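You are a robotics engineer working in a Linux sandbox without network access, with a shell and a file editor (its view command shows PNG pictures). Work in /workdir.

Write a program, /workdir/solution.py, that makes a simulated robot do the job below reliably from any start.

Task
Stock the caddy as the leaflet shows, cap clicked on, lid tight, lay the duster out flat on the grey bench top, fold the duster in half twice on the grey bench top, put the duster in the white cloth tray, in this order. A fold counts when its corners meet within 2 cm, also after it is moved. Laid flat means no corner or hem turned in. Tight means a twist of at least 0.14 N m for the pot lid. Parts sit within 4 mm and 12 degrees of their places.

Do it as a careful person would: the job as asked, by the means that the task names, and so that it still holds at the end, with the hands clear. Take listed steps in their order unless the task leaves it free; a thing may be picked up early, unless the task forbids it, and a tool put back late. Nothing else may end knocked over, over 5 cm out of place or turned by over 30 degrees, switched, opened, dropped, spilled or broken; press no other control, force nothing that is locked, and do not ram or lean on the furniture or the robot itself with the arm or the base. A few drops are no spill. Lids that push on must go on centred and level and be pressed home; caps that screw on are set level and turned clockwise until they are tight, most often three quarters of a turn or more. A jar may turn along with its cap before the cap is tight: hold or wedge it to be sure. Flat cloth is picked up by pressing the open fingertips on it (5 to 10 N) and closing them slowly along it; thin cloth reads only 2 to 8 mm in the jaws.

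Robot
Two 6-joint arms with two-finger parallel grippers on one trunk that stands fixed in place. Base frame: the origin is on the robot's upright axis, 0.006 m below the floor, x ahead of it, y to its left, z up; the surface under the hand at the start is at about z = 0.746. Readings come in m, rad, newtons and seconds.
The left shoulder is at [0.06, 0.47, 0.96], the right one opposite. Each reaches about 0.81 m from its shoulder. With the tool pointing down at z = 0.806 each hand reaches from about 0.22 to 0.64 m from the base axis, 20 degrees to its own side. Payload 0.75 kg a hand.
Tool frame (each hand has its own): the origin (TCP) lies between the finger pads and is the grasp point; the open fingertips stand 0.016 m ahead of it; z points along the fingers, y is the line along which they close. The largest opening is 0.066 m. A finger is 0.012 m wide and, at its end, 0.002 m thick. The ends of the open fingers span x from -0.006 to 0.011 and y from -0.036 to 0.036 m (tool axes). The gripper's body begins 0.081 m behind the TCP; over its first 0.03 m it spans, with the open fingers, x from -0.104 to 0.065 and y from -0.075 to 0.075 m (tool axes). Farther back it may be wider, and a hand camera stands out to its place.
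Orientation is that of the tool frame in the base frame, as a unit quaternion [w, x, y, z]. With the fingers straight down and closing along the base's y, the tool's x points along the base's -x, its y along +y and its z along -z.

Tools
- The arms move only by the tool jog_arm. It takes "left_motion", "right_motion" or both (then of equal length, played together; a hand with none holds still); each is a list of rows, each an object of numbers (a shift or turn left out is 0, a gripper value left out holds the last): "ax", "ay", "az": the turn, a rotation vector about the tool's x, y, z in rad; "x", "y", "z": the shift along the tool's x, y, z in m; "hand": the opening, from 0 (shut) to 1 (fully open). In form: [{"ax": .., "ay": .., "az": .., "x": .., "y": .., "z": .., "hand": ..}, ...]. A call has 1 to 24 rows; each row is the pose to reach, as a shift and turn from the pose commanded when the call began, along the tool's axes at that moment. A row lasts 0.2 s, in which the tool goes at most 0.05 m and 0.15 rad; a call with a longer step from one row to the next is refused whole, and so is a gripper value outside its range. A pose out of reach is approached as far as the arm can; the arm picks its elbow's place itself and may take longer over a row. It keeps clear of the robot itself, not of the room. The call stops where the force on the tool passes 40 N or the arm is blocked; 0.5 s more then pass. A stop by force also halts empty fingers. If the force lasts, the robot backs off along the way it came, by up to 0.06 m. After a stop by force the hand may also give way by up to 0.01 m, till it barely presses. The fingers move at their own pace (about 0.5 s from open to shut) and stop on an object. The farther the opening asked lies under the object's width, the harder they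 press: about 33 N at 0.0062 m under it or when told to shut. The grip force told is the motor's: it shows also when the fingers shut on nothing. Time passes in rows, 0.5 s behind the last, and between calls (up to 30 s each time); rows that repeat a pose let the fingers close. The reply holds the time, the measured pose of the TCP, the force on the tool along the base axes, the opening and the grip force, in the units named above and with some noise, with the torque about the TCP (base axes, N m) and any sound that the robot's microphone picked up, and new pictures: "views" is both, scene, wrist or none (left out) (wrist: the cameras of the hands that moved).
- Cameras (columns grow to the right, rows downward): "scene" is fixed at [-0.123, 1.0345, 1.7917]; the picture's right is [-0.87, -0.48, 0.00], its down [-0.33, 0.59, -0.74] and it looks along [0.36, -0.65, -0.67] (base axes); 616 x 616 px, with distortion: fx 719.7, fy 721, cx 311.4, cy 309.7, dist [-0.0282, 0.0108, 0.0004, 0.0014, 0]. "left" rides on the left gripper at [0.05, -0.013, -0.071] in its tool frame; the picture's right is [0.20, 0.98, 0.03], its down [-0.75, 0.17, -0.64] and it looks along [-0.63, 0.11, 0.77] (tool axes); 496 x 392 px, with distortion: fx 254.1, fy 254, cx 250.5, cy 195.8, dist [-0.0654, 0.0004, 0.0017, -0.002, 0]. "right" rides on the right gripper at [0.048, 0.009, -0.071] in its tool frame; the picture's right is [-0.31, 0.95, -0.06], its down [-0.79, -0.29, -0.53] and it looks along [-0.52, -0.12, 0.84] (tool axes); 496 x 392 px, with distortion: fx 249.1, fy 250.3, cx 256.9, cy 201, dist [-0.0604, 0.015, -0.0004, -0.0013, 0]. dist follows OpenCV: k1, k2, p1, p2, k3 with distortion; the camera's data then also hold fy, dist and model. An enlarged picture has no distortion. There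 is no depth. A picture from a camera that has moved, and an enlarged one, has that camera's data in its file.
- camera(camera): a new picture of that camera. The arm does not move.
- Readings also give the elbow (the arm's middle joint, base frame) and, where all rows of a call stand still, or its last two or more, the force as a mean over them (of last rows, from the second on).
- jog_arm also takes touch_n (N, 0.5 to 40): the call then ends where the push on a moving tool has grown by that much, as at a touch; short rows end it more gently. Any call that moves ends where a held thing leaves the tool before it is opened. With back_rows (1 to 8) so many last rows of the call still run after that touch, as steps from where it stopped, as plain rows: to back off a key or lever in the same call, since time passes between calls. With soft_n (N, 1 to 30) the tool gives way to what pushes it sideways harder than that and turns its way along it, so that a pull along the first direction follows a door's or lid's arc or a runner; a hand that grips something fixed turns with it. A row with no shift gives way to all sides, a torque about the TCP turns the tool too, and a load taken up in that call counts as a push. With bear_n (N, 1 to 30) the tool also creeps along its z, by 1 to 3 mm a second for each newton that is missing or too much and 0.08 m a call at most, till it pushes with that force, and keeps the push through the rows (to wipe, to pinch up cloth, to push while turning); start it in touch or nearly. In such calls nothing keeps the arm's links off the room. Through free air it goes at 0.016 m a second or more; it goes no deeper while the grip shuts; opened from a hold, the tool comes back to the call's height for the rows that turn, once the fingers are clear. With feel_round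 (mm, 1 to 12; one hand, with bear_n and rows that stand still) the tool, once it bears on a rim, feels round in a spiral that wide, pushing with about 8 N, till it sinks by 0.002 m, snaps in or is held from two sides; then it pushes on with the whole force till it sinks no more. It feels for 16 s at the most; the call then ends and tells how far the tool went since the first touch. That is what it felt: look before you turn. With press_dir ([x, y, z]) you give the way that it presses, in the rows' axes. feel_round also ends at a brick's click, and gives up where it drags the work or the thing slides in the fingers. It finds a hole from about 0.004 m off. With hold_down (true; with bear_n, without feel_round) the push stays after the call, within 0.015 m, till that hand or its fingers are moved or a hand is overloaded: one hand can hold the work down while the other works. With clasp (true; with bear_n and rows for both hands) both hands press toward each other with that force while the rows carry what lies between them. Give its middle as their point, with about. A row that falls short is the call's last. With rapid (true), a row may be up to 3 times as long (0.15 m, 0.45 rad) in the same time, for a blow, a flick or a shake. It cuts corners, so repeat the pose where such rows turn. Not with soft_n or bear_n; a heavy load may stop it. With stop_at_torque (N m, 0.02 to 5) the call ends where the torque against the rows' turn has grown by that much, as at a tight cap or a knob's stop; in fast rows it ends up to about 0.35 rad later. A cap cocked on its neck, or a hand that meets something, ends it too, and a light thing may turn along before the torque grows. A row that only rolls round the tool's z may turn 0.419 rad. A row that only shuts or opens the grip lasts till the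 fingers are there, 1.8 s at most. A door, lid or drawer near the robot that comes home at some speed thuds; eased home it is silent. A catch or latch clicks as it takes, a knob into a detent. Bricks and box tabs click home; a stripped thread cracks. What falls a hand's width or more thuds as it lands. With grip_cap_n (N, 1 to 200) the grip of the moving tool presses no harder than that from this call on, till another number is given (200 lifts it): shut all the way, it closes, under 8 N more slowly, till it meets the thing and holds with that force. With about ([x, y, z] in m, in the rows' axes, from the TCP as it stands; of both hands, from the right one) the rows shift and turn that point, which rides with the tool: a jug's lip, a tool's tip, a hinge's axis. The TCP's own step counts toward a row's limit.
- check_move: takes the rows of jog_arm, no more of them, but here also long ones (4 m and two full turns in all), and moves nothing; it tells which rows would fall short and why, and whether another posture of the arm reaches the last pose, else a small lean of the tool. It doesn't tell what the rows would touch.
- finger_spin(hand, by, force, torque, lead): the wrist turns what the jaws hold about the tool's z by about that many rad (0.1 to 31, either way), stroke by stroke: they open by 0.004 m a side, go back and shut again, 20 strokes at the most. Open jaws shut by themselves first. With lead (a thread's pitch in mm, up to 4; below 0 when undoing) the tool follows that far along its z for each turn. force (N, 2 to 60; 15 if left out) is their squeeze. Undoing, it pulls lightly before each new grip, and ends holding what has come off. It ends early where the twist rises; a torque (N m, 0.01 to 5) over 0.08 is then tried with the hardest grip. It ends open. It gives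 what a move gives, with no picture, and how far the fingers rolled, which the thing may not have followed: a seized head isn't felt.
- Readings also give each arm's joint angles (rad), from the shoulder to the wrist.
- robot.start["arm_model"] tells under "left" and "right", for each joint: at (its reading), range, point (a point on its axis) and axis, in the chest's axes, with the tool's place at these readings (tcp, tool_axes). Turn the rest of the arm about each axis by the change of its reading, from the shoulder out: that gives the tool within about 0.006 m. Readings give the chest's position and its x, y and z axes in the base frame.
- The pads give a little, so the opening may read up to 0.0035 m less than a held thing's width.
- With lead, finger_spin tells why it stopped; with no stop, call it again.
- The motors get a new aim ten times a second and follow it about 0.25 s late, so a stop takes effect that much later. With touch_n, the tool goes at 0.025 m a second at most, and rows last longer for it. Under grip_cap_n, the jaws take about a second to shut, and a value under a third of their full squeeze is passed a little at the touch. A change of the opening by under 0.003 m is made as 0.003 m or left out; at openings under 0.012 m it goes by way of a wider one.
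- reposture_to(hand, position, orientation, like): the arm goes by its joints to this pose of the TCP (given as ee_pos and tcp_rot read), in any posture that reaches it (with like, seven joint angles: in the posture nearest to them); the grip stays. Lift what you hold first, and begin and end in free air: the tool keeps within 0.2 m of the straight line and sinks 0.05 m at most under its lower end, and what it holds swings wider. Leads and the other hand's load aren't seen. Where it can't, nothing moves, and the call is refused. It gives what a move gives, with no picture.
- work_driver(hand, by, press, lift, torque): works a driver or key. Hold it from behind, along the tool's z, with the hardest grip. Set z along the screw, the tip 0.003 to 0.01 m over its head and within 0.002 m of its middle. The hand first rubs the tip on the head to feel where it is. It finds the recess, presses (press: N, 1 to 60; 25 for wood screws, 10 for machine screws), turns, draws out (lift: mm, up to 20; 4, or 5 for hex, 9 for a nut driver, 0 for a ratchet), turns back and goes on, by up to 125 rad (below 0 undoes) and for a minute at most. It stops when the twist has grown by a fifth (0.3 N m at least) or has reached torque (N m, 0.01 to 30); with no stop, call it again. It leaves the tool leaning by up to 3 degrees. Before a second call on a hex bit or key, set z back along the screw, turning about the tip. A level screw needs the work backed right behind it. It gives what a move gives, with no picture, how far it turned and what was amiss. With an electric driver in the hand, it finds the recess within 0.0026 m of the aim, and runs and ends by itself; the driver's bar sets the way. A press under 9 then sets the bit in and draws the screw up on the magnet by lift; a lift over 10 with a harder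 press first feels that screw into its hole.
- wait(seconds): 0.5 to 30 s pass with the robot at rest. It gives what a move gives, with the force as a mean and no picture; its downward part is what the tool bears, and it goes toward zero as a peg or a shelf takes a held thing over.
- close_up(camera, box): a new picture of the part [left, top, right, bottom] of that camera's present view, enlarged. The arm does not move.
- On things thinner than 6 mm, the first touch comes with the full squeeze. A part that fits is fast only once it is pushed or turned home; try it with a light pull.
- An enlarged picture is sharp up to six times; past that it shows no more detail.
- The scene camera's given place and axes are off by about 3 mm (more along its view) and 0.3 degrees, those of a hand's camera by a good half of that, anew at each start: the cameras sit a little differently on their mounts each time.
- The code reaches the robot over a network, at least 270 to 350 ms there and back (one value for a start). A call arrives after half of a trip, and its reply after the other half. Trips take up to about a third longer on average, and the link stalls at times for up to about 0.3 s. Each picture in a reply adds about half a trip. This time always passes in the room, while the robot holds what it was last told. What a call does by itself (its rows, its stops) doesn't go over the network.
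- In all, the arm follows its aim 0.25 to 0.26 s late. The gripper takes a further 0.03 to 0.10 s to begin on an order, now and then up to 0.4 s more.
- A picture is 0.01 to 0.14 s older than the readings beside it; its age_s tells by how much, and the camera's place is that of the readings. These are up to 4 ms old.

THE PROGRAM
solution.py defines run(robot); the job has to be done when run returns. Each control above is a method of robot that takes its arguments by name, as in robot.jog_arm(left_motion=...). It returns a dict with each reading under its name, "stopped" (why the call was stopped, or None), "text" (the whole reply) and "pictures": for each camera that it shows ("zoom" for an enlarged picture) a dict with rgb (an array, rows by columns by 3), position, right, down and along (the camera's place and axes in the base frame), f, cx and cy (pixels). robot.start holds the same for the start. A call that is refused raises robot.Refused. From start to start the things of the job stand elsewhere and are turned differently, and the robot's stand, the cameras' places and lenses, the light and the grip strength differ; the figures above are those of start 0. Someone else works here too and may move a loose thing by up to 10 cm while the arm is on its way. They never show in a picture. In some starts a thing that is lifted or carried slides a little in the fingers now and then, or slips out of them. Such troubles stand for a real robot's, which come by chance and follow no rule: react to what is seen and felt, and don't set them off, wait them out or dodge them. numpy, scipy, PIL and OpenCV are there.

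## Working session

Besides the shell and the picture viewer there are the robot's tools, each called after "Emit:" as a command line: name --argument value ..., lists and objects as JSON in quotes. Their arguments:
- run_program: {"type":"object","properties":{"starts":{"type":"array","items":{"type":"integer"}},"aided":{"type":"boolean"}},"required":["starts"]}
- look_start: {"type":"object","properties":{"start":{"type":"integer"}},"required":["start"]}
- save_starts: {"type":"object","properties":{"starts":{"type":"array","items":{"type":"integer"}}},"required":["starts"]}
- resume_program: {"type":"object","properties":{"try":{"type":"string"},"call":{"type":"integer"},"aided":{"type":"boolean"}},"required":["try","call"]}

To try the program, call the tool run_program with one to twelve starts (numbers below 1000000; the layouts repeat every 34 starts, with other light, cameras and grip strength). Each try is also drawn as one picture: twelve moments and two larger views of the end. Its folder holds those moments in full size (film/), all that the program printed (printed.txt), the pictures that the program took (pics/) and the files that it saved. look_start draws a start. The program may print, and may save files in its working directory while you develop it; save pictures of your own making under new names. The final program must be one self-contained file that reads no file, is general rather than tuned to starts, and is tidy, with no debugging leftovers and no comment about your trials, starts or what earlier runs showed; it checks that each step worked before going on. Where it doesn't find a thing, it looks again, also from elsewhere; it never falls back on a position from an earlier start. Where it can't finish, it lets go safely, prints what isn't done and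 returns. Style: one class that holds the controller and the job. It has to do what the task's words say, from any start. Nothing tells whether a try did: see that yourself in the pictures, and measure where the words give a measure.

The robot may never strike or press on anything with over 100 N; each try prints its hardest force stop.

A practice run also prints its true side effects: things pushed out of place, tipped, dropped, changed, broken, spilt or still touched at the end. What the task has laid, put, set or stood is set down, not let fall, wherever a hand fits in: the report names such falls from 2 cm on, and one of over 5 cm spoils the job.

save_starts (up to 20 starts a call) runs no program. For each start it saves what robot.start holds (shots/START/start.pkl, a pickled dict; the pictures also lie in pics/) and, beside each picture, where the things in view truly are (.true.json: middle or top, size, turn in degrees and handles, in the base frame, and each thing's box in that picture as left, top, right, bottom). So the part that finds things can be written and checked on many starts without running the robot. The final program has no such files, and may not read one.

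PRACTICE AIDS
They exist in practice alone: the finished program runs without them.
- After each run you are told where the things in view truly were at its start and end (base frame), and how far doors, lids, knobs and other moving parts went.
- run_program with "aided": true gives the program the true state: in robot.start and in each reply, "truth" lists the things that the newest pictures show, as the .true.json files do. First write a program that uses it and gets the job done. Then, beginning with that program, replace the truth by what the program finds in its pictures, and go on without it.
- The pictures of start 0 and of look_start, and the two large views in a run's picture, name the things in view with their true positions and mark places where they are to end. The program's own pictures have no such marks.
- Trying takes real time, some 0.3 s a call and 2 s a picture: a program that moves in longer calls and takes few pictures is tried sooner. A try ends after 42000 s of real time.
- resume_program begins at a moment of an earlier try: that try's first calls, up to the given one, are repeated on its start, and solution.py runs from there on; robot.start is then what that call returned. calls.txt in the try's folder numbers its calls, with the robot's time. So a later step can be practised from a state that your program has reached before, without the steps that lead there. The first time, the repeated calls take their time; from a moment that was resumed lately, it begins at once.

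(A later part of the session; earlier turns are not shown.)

```bash
cd /workdir && sed -n 420,852p src/70_cloth.py | head -c 29500
```

```text
        reached, line = 0.0, self.hem_line(side)
        self.place["duster"] = self.site
        lifted, aloft = self.raised(stances, 0.08), self.hem_poses(line, span, 0.16, 0.36, 1, -0.15)
        midway = {hand: pose(between(lifted[hand], aloft[hand], 0.6)[:3, :3], (lifted[hand] + aloft[hand])[:3, 3] / 2) for hand in HANDS}
        apart = (midway["right"] - midway["left"])[:3, 3]
        midway = self.raised(midway, 0.06, {hand: SENSE[hand] * unit(apart) for hand in HANDS}, (span - length(apart)) / 2)
        try:
            self.sweep([lifted, midway, aloft], 0.025)
        except RuntimeError:
            if self.tips("left")[2, 3] < midway["left"][2, 3]:
                self.sweep([lifted, self.raised(stances, 0.01)])
            raise
        while span < widest and self.span() > reached + 0.008:
            self.check_hold(HANDS)
            span, reached = min(span + 0.015, widest), self.span()
            self.sweep([self.hem_poses(line, span, 0.16, 0.36, 1, -0.15)])
            self.note('   span', span, self.span(), self.force('left'), self.force('right'))  #D
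        self.snap('hanging', self.site[:3, 3], (0.2, 0.4, 0.38))  #D
        self.check_hold(HANDS)
        return self.span()

    def fling(self, line, span, depth, swing_path):
        """Swing the hanging duster, so that its lower hem lands on the far side of the site from a line, its edge leading."""
        rows = [self.hem_poses(line, span, depth - 0.024 + lead, depth + rise, 1, -0.15) for lead, rise in swing_path]
        self.sweep(rows[:1], 0.02)
        self.follow(self.joint_rows(rows[1:]), touching=True, rapid=True)
        self.snap('flung', self.site[:3, 3], (0.36, 0.4, 0.1))  #D

    def lay_hem(self, line, span, stops):
        """Bring the held hem by way of some stops down to a line, its corners trailing outward, and stroke them out."""
        self.sweep([*(self.hem_poses(line, span, *stop) for stop in [*stops, (0.002, 0.028, 0.1, 0.25)]),
                    self.hem_poses(line, span - 0.02, 0.005, 0.01, 0, 0.15), self.hem_poses(line, span, 0.0, 0.004, 0)], 0.012)
        self.snap('down', line[:3, 3], (0.3, span + 0.1, 0.02))  #D
        ends, side = self.hem_poses(line, span, 0.0, 0.0, 0), self.hem[2]
        ways = {hand: unit(side * line[:3, 0] - SENSE[hand] * line[:3, 1]) for hand in HANDS}
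        self.stroke(ends, np.r_[0, np.linspace(0, 0.042, 7), 0.042], 3.0, ways)
        self.sweep([self.raised(ends, 0.07, ways, 0.021)], touching=False)

    def shed_duster(self):
        """Part the hands, and lay down what they still hold of the duster, drawing it toward the site's near corners."""
        if self.hand_gap({}) < 0.02:
            way = unit(flat(np.subtract(*(carry(self.tool(hand), -0.1 * UP) for hand in HANDS))))
            self.sweep([{hand: shifted(self.tips(hand), 0.01 * UP - 0.025 * SENSE[hand] * way) for hand in HANDS}])
        holds = {hand: self.tips(hand) for hand in HANDS if self.holds_cloth(hand)}
        if any(tips[2, 3] > self.level + 0.07 for tips in holds.values()):
            stops = [{hand: pose(swing(tips[:3, 2], -UP) @ tips[:3, :3], self.site_corner(hand, side, 0.085) + way)
                      for hand, tips in holds.items()} for side, way in ((1, 0.25 * UP), (-1, 0.015 * UP - 0.04 * EX))]
            for hand in set(HANDS) - set(holds):
                self.go({hand: self.resting_posture(hand, away_from=carry(self.site, box_corners((0.3, 0.3, 0.3))))}, {})
            self.sweep(stops, 0.025)

    def spread(self, rim, widths):
        """Hang the duster by a hem and draw it over the site; a heap with no hem is pulled wider."""
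        grips = self.reach_hem(rim, widths) if self.hangs or self.pulls > 1 else self.pull_out(rim)
        if not grips:
            return
        self.folds, self.hangs, self.pulls = 0, self.hangs + 1, 0
        span = self.hang(rim, *grips)
        depth = DUSTER_SIZE[int(span < 0.26)]
        line = self.hem_line(grips[2], depth)
        self.note('LAY', depth, self.hangs % 2 == 0)  #D
        self.fling(line, span, depth, SWING if self.hangs % 2 else WHIP)
        self.lay_hem(line, span, LAYING)

    # ------------------------------------------------------------ folding

    @staticmethod
    def lies_square(rim, folds):
        """Whether a rim is that of the duster with so many folds, with no corner or side dented."""
        box, (least, most, dent) = rim_box(rim), FOLDED[folds]
        sides = length(np.roll(box, -1, 0) - box).reshape(2, 2)
        return ((least < sides) & (sides < most)).all() and length(even_ring(box)[:, None] - rim).min(1).max() < dent

    @staticmethod
    def frame_of(rim, way):
        """The middle of an oblong rim, with x along the sides that are nearest to a way."""
        box = rim_box(rim)
        sides = np.roll(box, -1, 0) - box
        along = max(unit(sides - np.roll(sides, 2, 0)), key=lambda side: side @ way)
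        return pose(about_z(bearing(along)), box.mean(0))

    def corners_of(self, rim, side):
        """The corners at the near (-1) or far (1) end of an oblong rim, as frames whose x leads away from the robot."""
        axes, box = self.frame_of(rim, EX)[:3, :3], rim_box(rim)
        return {hand: pose(axes, box[(box @ axes @ [side, -SENSE[hand], 0]).argmax()]) for hand in HANDS}

    def track(self, corners):
        """Where the duster's far corners have got to."""
        area = np.vstack([carry(corner, box_corners((0.24, 0.14, 0))) for corner in corners.values()])
        views, found = [self.look("scene", area), *map(self.look, HANDS)], {}
        for hand, corner in corners.items():
            def pattern(x, y):
                out, far = np.maximum(x, -SENSE[hand] * y), np.maximum(np.abs(x), np.abs(y))
                return -np.clip(out / 0.001, -1, 1) * (np.abs(out) < 0.009) * (far < 0.045)

            grid = level_grid(carry(corner, 0.002 * UP), 0.09, 0.001)
            score, frame = match_pattern(self.cloth_chart(views, grid), grid, pattern, 0.05, bearing(corner[:, 0]) + np.arange(-3, 4) * 0.07,
                                         length(grid - corner[:3, 3]) < 0.04)[0]
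            found[hand] = shifted(corner, flat((frame - corner)[:3, 3]) * (score > 0.7))
            self.note('cloth track', hand, score, frame[:2, 3] * 1000, (frame - corner)[:2, 3] * 1000, self.own())  #D
        return found

    def side_hold(self, hand, corner, stop, steeper):
        """The pose of fingertips at a stop beside a corner, if the hand points down by so much more."""
        (along, inward, height, width, slant, slope, angle), sense = stop, SENSE[hand]
        way = heading(sense * (np.pi / 2 - slant))
        rotation = (about_y(angle) @ turn(0.85 * np.cos(angle) * np.cross(UP, way))
                    @ np.column_stack([sense * np.cross(UP, way), sense * UP, way]))
        rotation = turn((slope + steeper + np.arcsin(rotation[2, 2])) * unit(np.cross(UP, rotation[:, 2]))) @ rotation
        spot = [along, sense * (inward + 0.01 * steeper * ramp(angle, 0, 0.8)), height]
        tips = corner @ pose(rotation, spot) @ pose(np.eye(3), np.sign(np.cos(angle)) * sense * width / 2 * EY)
        overturned = wrap(self.postures({hand: tips})[hand][5] - 2.89)
        return tips @ pose(about_z(-sense * overturned * (0 < overturned < 1.2)), 0)

    def side_room(self, hand, corner, stop):
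        """How much room a hand has at a stop beside a corner, and how much steeper it has to be for that."""
        options = []
        for steeper in np.arange(6) * 0.1:
            q = self.postures({hand: self.side_hold(hand, corner, stop, steeper)})[hand]
            options.append((min(self.clearance(hand, q, round(stop[3], 3), ("duster", "bench")), joint_room(q) + 0.12), steeper))
            if options[-1][0] > 0.009:
                break
        return max(options)

    def side_path(self, corners, stops):
        """The stances of hands that go through some stops beside their corners and keep clear of the other things."""
        paths = [[self.side_hold(hand, corner, stop, steeper) for stop, steeper in
                  zip(stops, ndimage.maximum_filter1d([self.side_room(hand, corner, stop)[1] for stop in stops], 3))]
                 for hand, corner in corners.items()]
        return [dict(zip(corners, poses)) for poses in zip(*paths)]

    def side_stroke(self, corners, stops):
        """Open or shut the hands as they go through some stops."""
        stops = np.vstack([stops, stops[-1]])
        self.press(self.side_path(corners, stops), stops[:, 3], 0.0)

    def arc(self):
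        """The stops of hands that turn the duster's near end over for its next fold."""
        half, (slant, drawn, _) = DUSTER_SIZE[self.folds] / 2, FOLDS[self.folds]
        return np.array([(max(half - (half - END_INSET) * np.cos(angle) - drawn, END_INSET), ENTRY[-1, 1],
                          0.003 + 0.002 * (1 + self.folds) * angle + (half - END_INSET) * (0.81 * sine + 0.2 * sine ** 4),
                          0.0, slant, 0.83 + (slant - 0.5) * sine ** 2, min(angle, 0.97 * np.pi))
                         for angle in np.linspace(0, np.pi, 13) for sine in [np.sin(angle)]])

    def can_fold(self, corners, most=0.5):
        """Whether both hands have room to fold the duster by some near corners, being steeper by so much at most."""
        return all(room > 0.004 and steeper <= most for stop in [*self.arc()[-1] + LEAVING[3:], *ENTRY, *self.arc()]
                   for hand, corner in corners.items() for room, steeper in [self.side_room(hand, corner, stop)])

    def folding_place(self, start):
        """The place nearest to a start where the once folded duster lies end on and leaves both hands room."""
        size, options = np.array([DUSTER_SIZE[1], DUSTER_SIZE[0] / 2, 0]), []
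        for x, y, yaw in itertools.product(np.arange(0.405, 0.52, 0.015), np.arange(-7, 8) * 0.025, np.arange(-3, 4) * 0.15):
            frame = pose(about_z(yaw), [x, y, self.level])
            rim = carry(frame, even_ring(box_corners(size)[:4], 0.034))
            room = min(self.bench_margin(rim).min() + 0.012,
                       *(distance_to(name, place, rim).min() for name, place in self.place.items() if name != "duster"))
            reach = max(length(flat(carry(frame, size * [0.5, -0.5 * SENSE[hand], 0]) - SHOULDER[hand])) for hand in HANDS)
            if room > 0.006:
                options.append((5 * min(room, 0.03) - 3 * reach - length(frame[:3, 3] - start) - 0.1 * abs(yaw), frame))
        options.sort(key=lambda option: -option[0])
        for (doubt, most), (_, frame) in itertools.product(((0.02, 0.15), (0.01, 0.35), (0.0, 0.5)), options[:150]):
            if self.can_fold({hand: frame @ pose(np.eye(3), (size / 2 + doubt * EY) * [-1, -SENSE[hand], 0]) for hand in HANDS}, most):
                self.note('folding place', most, frame[:2, 3], bearing(frame[:, 0]))  #D
                return frame
        raise RuntimeError("there is no room for the second fold")

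    def swivel(self, rim, frame, goal):
        """Slide and turn the folded duster with both hands, so that a frame on it comes as far toward a goal as they allow."""
        for part, apart in itertools.product((1.0, 0.6, 0.3), (0.11, 0.09)):
            end = pose(between(frame, goal, part)[:3, :3], goal[:3, 3])
            moves, way = [between(frame, end, half) @ inverse(frame) for half in (0.5, 1.0)], np.sign(frame[1, 0] + goal[1, 0]) * EX
            pair = self.pair_up({hand: self.stances(hand, carry(frame, -apart * SENSE[hand] * way), ANY_WAY, moves) for hand in HANDS})
            if pair:
                self.note('SWIVEL', part, apart)  #D
                self.take_aim(pair[1], rim)
                self.place["duster"] = end
                return self.rub(pair[1], frame, end, 0.03, 3.0)
        raise RuntimeError("the duster is out of reach")

    def raise_rucks(self, stances, corners, slack):
        """Push up a ruck in each side of the duster; the fingertips stay on it."""
        outward = {hand: -corners[hand][:3, 0] for hand in stances}
        self.touch_down(self.raised(stances, 0.0, outward, OPENING / 2), OPENING)
        self.stroke(stances, OPENING - slack * np.r_[0, 0, np.linspace(0, 1, 5), 1], 4.5, outward)

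    def find_ruck(self, hand, corner):
        """Where the duster's side stands highest off the bench: how far from a corner, how far inward and how high."""
        along, heights = np.arange(0.04, 0.17, 0.0005), np.arange(-0.015, 0.035, 0.0005)
        view, grid = self.look(hand), carry(corner, along[:, None, None] * EX + np.outer(heights, UP))
        lit = sample(tint(view, "cloth") * view["hsv"][..., 1:].prod(2), project(view, grid))
        cloth = lit > 0.2 * lit.max()
        if cloth.any(1).mean() < 0.5:
            raise RuntimeError("the duster is not where it was")
        along, edge = along[cloth.any(1)], heights[cloth.argmax(1)][cloth.any(1)]
        foot = np.max([slope * along + np.percentile(edge - slope * along, 5) for slope in np.linspace(-0.2, 0.2, 21)], 0)
        room = ndimage.gaussian_filter1d(ndimage.minimum_filter1d(edge - foot, 13), 4)
        best, eye = (room * (np.abs(along - 0.1) < 0.04)).argmax(), carry(inverse(corner), view["eye"])
        im = (sample(view['image'], project(view, grid)) * 150).clip(0, 255).astype(np.uint8)[cloth.any(1)]; im[range(len(along)), ((foot + room + .015) / .0005).astype(int).clip(0, 99)] = (0, 0, 255); im[best, ::4] = (255, 0, 0); cv2.imwrite(f'fit_{self.n:03d}_ruck.jpg', cv2.resize(im.transpose(1, 0, 2)[::-1, :, ::-1], None, fx=2, fy=2))  #D
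        self.note('   ruck', hand, along[best], foot[best], room[best], self.own())  #D
        return along[best], foot[best] * abs(eye[1]) / (eye[2] - foot[best]), room[best]

    def finger_covered(self, hand):
        """Whether cloth lies on the tip of a hand's lower finger."""
        spots = [(0.002, -SENSE[hand] * self.width(hand) / 2, -back) for back in np.arange(0.0, 0.009, 0.001)]
        view = self.look(hand)
        self.note('   covered', hand, sample(tint(view, "cloth"), project(view, carry(self.tips(hand), spots)))); self.draw(view, lambda eye: [(np.array(spots),)], self.tips(hand), 'tip')  #D
        return sample(tint(view, "cloth"), project(view, carry(self.tips(hand), spots))).mean() > 0.5

    def enter_ruck(self, hand, stance, corner):
        """Take a hand off the ruck that it has raised and put a finger under it; a ruck that is too low is raised more."""
        for again in range(4):
            if again:
                self.hover_over(self.raised({hand: stance}, 0.06), OPENING, True)
                self.raise_rucks({hand: stance}, {hand: corner}, 0.018 + 0.004 * again)
            self.sweep([self.raised({hand: self.tips(hand)}, 0.05)], 0.015, touching=False)
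            outlook = self.side_path({hand: corner}, ENTRY[:2])
            self.hover_over(outlook[0], ENTRY[0, 3], True)
            self.sweep(outlook[1:], 0.012, touching=False)
            along, inward, height = self.find_ruck(hand, corner)
            if height > 0.004:
                entry = self.side_path({hand: corner}, ENTRY[2:-1] + [along - ENTRY[2, 0], inward] @ np.eye(2, 7))
                for stop in entry[:3]:
                    self.sweep([stop], 0.012, touching=False)
                    self.note('   near', (self.tips(hand) - stop[hand])[:3, 3] * 1000, self.force(hand))  #D
                self.sweep(entry[3:], 0.006)
                if self.finger_covered(hand):
                    return True
                self.sweep(entry[-2::-1], 0.012)
        return False

    def take_side(self, hand, corner):
        """Slide the finger that is under the duster's side to a corner, and shut the hand if it gets there.

        Gives the corner as it has come to lie and how far it stands out beyond the fingers.
        """
        for left in (1, 0):
            self.sweep(self.side_path({hand: corner}, ENTRY[-1:]), 0.008)
            end = self.overhang(hand, corner)
            self.note('   slid', hand, end, self.own())  #D
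            if end < END_INSET + 0.008 or not left:
                break
            corner = corner @ pose(np.eye(3), max(END_INSET - end, -0.025) * EX)
        if end < END_INSET + 0.016:
            self.side_stroke({hand: corner}, np.linspace(ENTRY[-1], self.arc()[0], 8))
        return corner, end

    def take_sides(self, rim):
        """Take the duster's near corners from the sides, one hand after the other, so that one always holds it in place.

        Gives how each hand's own camera sees the duster shifted, the corners and how far they stand out; or None.
        """
        corners, near, ends = self.corners_of(rim, -1), {}, {}
        pair = self.pair_up({hand: self.stances(hand, carry(corner, [0.13, 0.014 * SENSE[hand], 0]), corner[:3, 0])
                             for hand, corner in corners.items()})
        if not pair:
            raise RuntimeError("the duster's sides are out of reach")
        stances = self.take_aim(pair[1], rim)
        aims = {hand: tips @ inverse(pair[1][hand]) for hand, tips in stances.items()}
        self.raise_rucks(stances, corners, 0.022 - 0.004 * self.folds)
        for hand in HANDS:
            if self.enter_ruck(hand, stances[hand], aims[hand] @ corners[hand]):
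                near[hand], ends[hand] = self.take_side(hand, aims[hand] @ corners[hand])
            if not self.holds_cloth(hand):
                for other, corner in near.items():
                    self.leave_sides({other: corner}, self.arc()[0] + self.width(other) * np.eye(7)[3])
                self.note('NO GRIP', hand)  #D
                return self.sweep([self.raised({other: self.tips(other) for other in HANDS}, 0.05)], touching=False)
        return aims, near, ends

    def leave_sides(self, corners, stop):
        """Open the hands at a stop and draw them out to the sides."""
        self.side_stroke(corners, stop + LEAVING[:3])
        self.sweep(self.side_path(corners, stop + LEAVING[3:]), 0.012, touching=False)

    def overhang(self, hand, corner):
        """How far the duster's end stands out beyond the finger that is under it near a corner."""
        finger = flat(carry(self.tips(hand), -SENSE[hand] * self.width(hand) / 2 * EY)) + (self.level + 0.005) * UP
        beyond = np.arange(0.08, 0.0, -0.001)
        grid = carry(pose(corner[:3, :3], finger), np.outer(np.arange(0, 0.022, 0.002), SENSE[hand] * EY) - beyond[:, None, None] * EX)
        covered = np.median(self.cloth_chart([self.look(hand)], grid), 1) > 0.3
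        return beyond[covered.argmax()] if covered.any() else 0.0

    def fold(self, rim):
        """Take the duster's near end from both sides and turn it over onto the far end."""
        arc, grips = self.arc(), self.take_sides(rim)
        if not grips:
            return
        aims, near, ends = grips
        for hand in HANDS: self.note('GRIP', hand, self.width(hand), ends[hand], self.in_tool(hand))  #D
        for done, lifted in ((0, 2), (2, 6)):
            self.sweep(self.side_path(near, arc[done + 1:lifted + 1]), 0.014)
            if not all(map(self.holds_cloth, HANDS)):
                self.note('NO HOLD', lifted)  #D
                self.sweep(self.side_path(near, arc[lifted - 1::-1]), 0.014)
                return self.leave_sides(near, arc[0])
        _, drawn, offset = FOLDS[self.folds]
        far = {hand: aims[hand] @ corner @ pose(np.eye(3), offset - (arc[-1, 0] + ends[hand]) * EX)
               for hand, corner in self.track(self.corners_of(rim - 0.8 * drawn * near["left"][:3, 0], 1)).items()}
        self.place["duster"] = between(*far.values(), 0.5) @ pose(about_z(-np.pi / (2 - self.folds)), (0.75 * DUSTER_SIZE[self.folds] - drawn) * EX)
        self.folds, self.pulls = self.folds + 1, 0
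        self.sweep(self.side_path(far, arc[7:]), 0.013)
        self.snap('down', self.place["duster"][:3, 3], (0.3, 0.38, 0.1)); self.note('steeper', [[round(self.side_room(h, far[h], s)[1] * 10) for s in arc] for h in HANDS])  #D
        self.leave_sides(far, arc[-1])

    def fold_duster(self):
        """Lay the duster out flat and fold it twice; each look at it tells what is to be done next."""
        for _ in range(30):
            rim = self.see_duster()
            self.mark('seen')  #D
            folds = next((folds for folds in range(self.folds + 1) if self.lies_square(rim, folds)), None)
            if folds is None:
                self.spread(rim, DUSTER_SIZE[:2])
                continue
            self.folds, near = folds, self.corners_of(rim, -1)
            if folds == 2:
                return
            if (length((near["left"] - near["right"])[:, 3]) < 0.31) == folds and self.can_fold(near):
                self.fold(rim)
            elif folds:
                frame = self.frame_of(rim, self.place["duster"][:3, 0])
                self.swivel(rim, frame, self.folding_place(frame[:3, 3]))
            else:
                self.spread(rim, DUSTER_SIZE[1:2])
        raise RuntimeError("the duster is not folded")

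    # ------------------------------------------------------------ putting away

    def find_tray(self):
        """Take the tray's place and turn from above."""
        if "tray" not in self.place:
            self.locate("tray")
        guess = self.place["tray"]
        hand, outline = self.nearer_hand(guess[:3, 3]), outline_of("tray")
        views = [self.look("scene", self.extent("tray", margin=0.1))]
        if self.hover(hand, guess[:3, 3], 0.42):
            views.append(self.look(hand))
        centres = level_grid(guess[:3, 3], 0.11, 0.008).reshape(-1, 3)
        guesses = [frame @ pose(about_z(yaw), 0) for view in views for yaw in (0, np.pi / 2)
                   for _, frame in likely_poses(view, outline, centres, np.arange(0, np.pi, 0.08), 0.006)[:1]]
        score, frame = max((polish(views, outline, guess, [0, 0, 0.05, 0.008, 0.008, 0], 0 * UP) for guess in guesses),
                           key=lambda entry: entry[0])
        self.note('tray', score, self.miss('tray', frame), np.degrees(bearing(frame[:, 0])))  #D
        for view in views: self.draw(view, outline, frame, 'tray')  #D
        self.place["tray"] = frame

    def shove(self, rim, hand, goal):
        """Slide and turn the folded duster with one hand, as far toward a pose as the arm allows."""
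        frame = self.frame_of(rim, self.place["duster"][:3, 0])
        step = six_of(inverse(frame) @ goal)
        for part in (1.0, 0.6, 0.3, 0.0):
            goal = frame @ nudge(step * [0, 0, part, 1, 1, 0])
            moves = [between(frame, goal, part) @ inverse(frame) for part in (0.5, 1.0)]
            for _, path in self.stances(hand, frame[:3, 3], ANY_WAY, moves):
                stances = {hand: path[0]}
                self.take_aim(stances, rim)
                self.place["duster"] = goal
                return self.rub(stances, frame, goal, 0.06, 3.0)
        raise RuntimeError("the duster is out of reach")

    def towpath(self, nose, via):
        """The poses of the folded duster's nose as it is towed by way of a place into the middle of the tray."""
        middle = self.place["tray"][:3, 3]
        way = unit(middle - via)
        for _ in range(3):
            stops = np.array([nose[:3, 3], carry(nose, 0.04 * EX), via, middle + 0.077 * way])
            gone = np.r_[0, np.cumsum(length(np.diff(stops, axis=0)))]
            spots = np.transpose([np.interp(np.linspace(0, gone[-1], 40), gone, column) for column in stops.T])
            poses = [nose]
            for spot in spots[1:]:
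                way = unit(spot - carry(poses[-1], -0.09 * EX))
                poses.append(pose(about_z(bearing(way)), spot))
        return poses

    def tow_duster(self, rim, hand):
        """Take the folded duster by its last crease and draw it over the rim into the tray."""
        tray, frame = self.place["tray"], self.frame_of(rim, self.place["duster"][:3, 0])
        nose = frame @ pose(np.eye(3), (DUSTER_SIZE[1] / 4 - 0.036) * EX)
        vias = tray[:3, 3] + np.vstack([far * heading(np.arange(48) * np.pi / 24) for far in (0.06, 0.1, 0.15, 0.2)])
        paths = [self.towpath(nose, via) for via in vias
                 if length(flat(via - SHOULDER[hand])) < 0.72 and unit(tray[:3, 3] - via) @ unit(via - nose[:3, 3]) > -0.2]
        for path in sorted(paths, key=lambda path: abs(path[-1][:3, 0] @ tray[:3, 1]) + 30 * length(path[20][:3, 3] - path[19][:3, 3])):
            gone = np.arange(40) * length(path[20][:3, 3] - path[19][:3, 3])
            heights = np.minimum(0.016 + 0.7 * gone, np.interp(gone[::-1], (0.0, 0.012, 0.025, 0.045), (0.008, 0.045, 0.07, 0.09)))
            moves = [shifted(stop, height * UP) @ inverse(nose) for stop, height in zip(path, heights)]
            options = self.stances(hand, nose[:3, 3], nose[:3, 0], [shifted(stop, 0.04 * UP) @ inverse(nose) for stop in path[3::4]])
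            if options:
                break
        else:
            raise RuntimeError("the tray is out of reach")
        self.note('tow', path[-1][:3, 0] @ tray[:3, 1], [p[:2, 3] for p in path[::13]], 'lean', np.arccos(-options[0][1][0][2, 2]))  #D
        tips = shifted(self.take_aim({hand: options[0][1][0]}, rim)[hand], 0.005 * UP)
        self.pinch({hand: pose(turn(0.1 * nose[:3, 1]) @ tips[:3, :3], tips[:3, 3])}, 0.048, 3.0, {hand: nose[:3, 0]})
        self.snap('gripped', frame[:3, 3], (0.3, 0.2, 0.04))  #D
        self.place["duster"] = pose(path[-1][:3, :3], tray[:3, 3])
        self.sweep([{hand: move @ tips} for move in moves], 0.016)
        self.play({hand: [self.aim[hand]] * 3}, {hand: 0.03})
        self.sweep([self.raised({hand: self.tips(hand)}, 0.08)], touching=False)

    def see_in_tray(self, hand):
        """The duster's rim as a hand's camera sees it from above, if its middle is in the tray."""
        middle = self.place["tray"][:3, 3] + TRAY_FLOOR * UP
        if not self.hover(hand, middle, 0.36):
            raise RuntimeError("the tray is out of reach")
        view, grid = self.look(hand), level_grid(middle + 0.008 * UP, 0.24, 0.0015)
        self.place["tray"] = polish([view], outline_of("tray"), self.place["tray"], [0, 0, 0.03, 0.004, 0.004, 0], 0 * UP)[1]
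        rim = rim_of(np.maximum(self.cloth_chart([view], grid), 0), grid - 0.008 * UP)
        if rim is not None: self.cloth_note([view], rim)  #D
        return rim if rim is not None and length(rim.mean(0) - middle) < 0.08 else None

    def put_away(self):
        """Turn the folded duster's last crease toward the tray, tow it in and slide it clear of the walls."""
        self.find_tray()
        hand, tray = self.nearer_hand(self.place["tray"][:3, 3]), self.place["tray"]
        start = carry(self.site, [-0.01, -0.06 * SENSE[hand], 0])
        entry = min(carry(tray, [0.12 * EX, -0.12 * EX]), key=lambda end: length(end - start))
        start = pose(about_z(bearing(entry - start)), start)
        for attempt in range(8):
            rim = self.see_in_tray(hand) if length(self.place["duster"][:3, 3] - tray[:3, 3]) < 0.1 else None
            if rim is not None:
                tray = self.place["tray"]
                self.note('in tray', outside_box(*carry(inverse(tray), rim).T[:2], TRAY_SIZE).max())  #D
                if outside_box(*carry(inverse(tray), rim).T[:2], TRAY_SIZE).max() < (0.0 if self.mishaps or attempt > 4 else -0.006):
                    return
                self.shove(rim, hand, tray @ pose(about_z(np.pi * (tray[:3, 0] @ self.place["duster"][:3, 0] < 0)), 0))
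                continue
            rim = self.see_duster()
            miss = six_of(inverse(start) @ self.frame_of(rim, self.place["duster"][:3, 0]))
            if abs(miss[2]) < 0.3 and length(miss[3:]) < 0.04:
                self.tow_duster(rim, hand)
            else:
                self.shove(rim, hand, start)
        raise RuntimeError("the duster is not in the tray")
```

```bash
cd /workdir && sed -n 420,852p src/70_cloth.py | tail -c +29400; cat src/90_job.py
```

```text
    # ------------------------------------------------------------ the job

    def recover(self):
        """After a mishap: note what the hands have lost, and raise them."""
        self.call("wait", seconds=1.0)
        if self.site is not None:
            self.shed_duster()
        for hand in HANDS:
            if self.held[hand] and not self.holds(hand, self.held[hand][0]):
                self.lost[self.held[hand][0]] = flat(self.load_pose(hand)[:3, 3]) + self.level * UP
                self.held[hand] = None
            if not self.held[hand]:
                self.set_jaws(hand, self.width(hand) + 0.012)
            tool = self.tool(hand)
            tips = carry(tool, TIPS)
            if tips[2] < self.level + 0.15:
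                self.slide(hand, self.within_reach(hand, tool[:3, :3], flat(tips) + (self.level + 0.17) * UP))
        if "caddy" in self.lost:
            self.refind_caddy()
            del self.lost["caddy"]

    def achieve(self, step, tries):
        """Do a step, again if something goes wrong."""
        for self.mishaps in range(tries):
            try:
                if self.mishaps:
                    self.recover()
                return step()
            except (RuntimeError, self.robot.Refused) as error:
                self.note('FAILED', getattr(step, '__name__', None) or step.args, error)  #D
                trouble = error
        raise RuntimeError(trouble)

    def prepare(self):
        """Find the things and calibrate the arms."""
        self.find_caddy()
        self.find_bench()
        self.survey(STANDING, self.bench[:3, 3], 1)
        for hand in (OTHER[self.stocker], self.stocker):
            self.travel(OTHER[hand], self.resting_posture(OTHER[hand], away_from=self.caddy_corners() + 0.2 * UP))
            if not self.calibrate(hand):
                raise RuntimeError(f"the {hand} hand's camera doesn't see the caddy")
        if self.refind_caddy() > 0.004:
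            raise RuntimeError("the caddy was moved")
        missing = [name for name in STANDING if name not in self.place]
        if missing:
            self.survey(missing, self.place["caddy"][:3, 3] / 2 + self.bench[:3, 3] / 2 - 0.1 * EX, 8)

    def locate(self, name):
        """Find a thing whose place is not known."""
        near = self.lost.get(name, self.bench[:3, 3])
        if name in BARS:
            if name not in self.lost and "rest" not in self.place:
                self.locate("rest")
            near = self.lost.pop(name, None)
            self.find_bars([bar for bar in BARS if bar not in self.seated],
                           self.place["rest"][:3, 3] if near is None else near)
        else:
            self.survey([name], near, 9 + 5 * self.mishaps)
        if name not in self.place:
            raise RuntimeError(f"the {name} was not found")

    def stock(self, name):
        hand, helper = self.stocker, OTHER[self.stocker]
        for _ in range(8):
            if name in self.seated:
                return self.check_seat(name)
            if self.held[hand]:
                self.fit_in(hand)
            elif self.held[helper]:
                (self.hand_over if name in BARS else self.put_aside)(helper)
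            elif name in self.place:
                (self.fetch_bar if name in BARS else self.fetch)(name)
            else:
                self.locate(name)
        raise RuntimeError(f"the {name} is not in its place")

    def withdraw(self):
        """Set down what the hands still hold and take them clear of the work."""
        self.recover()
        for hand in HANDS:
            if self.held[hand]:
                self.put_aside(hand)
        self.park(np.vstack([self.extent(name) for name in self.place] or [self.level * UP]))

    def steps(self):
        """The job's steps in their order: what is to be done, the method for it and its number of tries."""
        yield "find the things", self.prepare, 4
        for name in SEATS:
            yield f"put the {name} in its place", functools.partial(self.stock, name), 14
            if name == "lid":
                yield "tighten the lid", self.tighten_lid, 4
        yield "make room for the duster", self.clear_site, 4
        yield "lay out and fold the duster", self.fold_duster, 12
        yield "put the duster in the tray", self.put_away, 5
        yield "put the caddy back", self.return_caddy, 2

    def work(self):
        steps = list(self.steps())
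        try:
            while steps:
                self.achieve(*steps[0][1:])
                self.mark({13: 'cal', 7: 'tight', 4: 'stocked', 3: 'site', 2: 'folded', 1: 'away', 0: 'end'}.get(len(steps) - 1, 'part'))  #D
                del steps[0]
        except Exception as error:
            self.note(traceback.format_exc())  #D
            print(f"Stopped: {error}. Not done: {'; '.join(step[0] for step in steps)}.")
        try:
            self.achieve(self.withdraw, 3)
        except RuntimeError as error:
            print(f"The hands are not clear: {error}.")


def run(robot):
    Job(robot).work()
```

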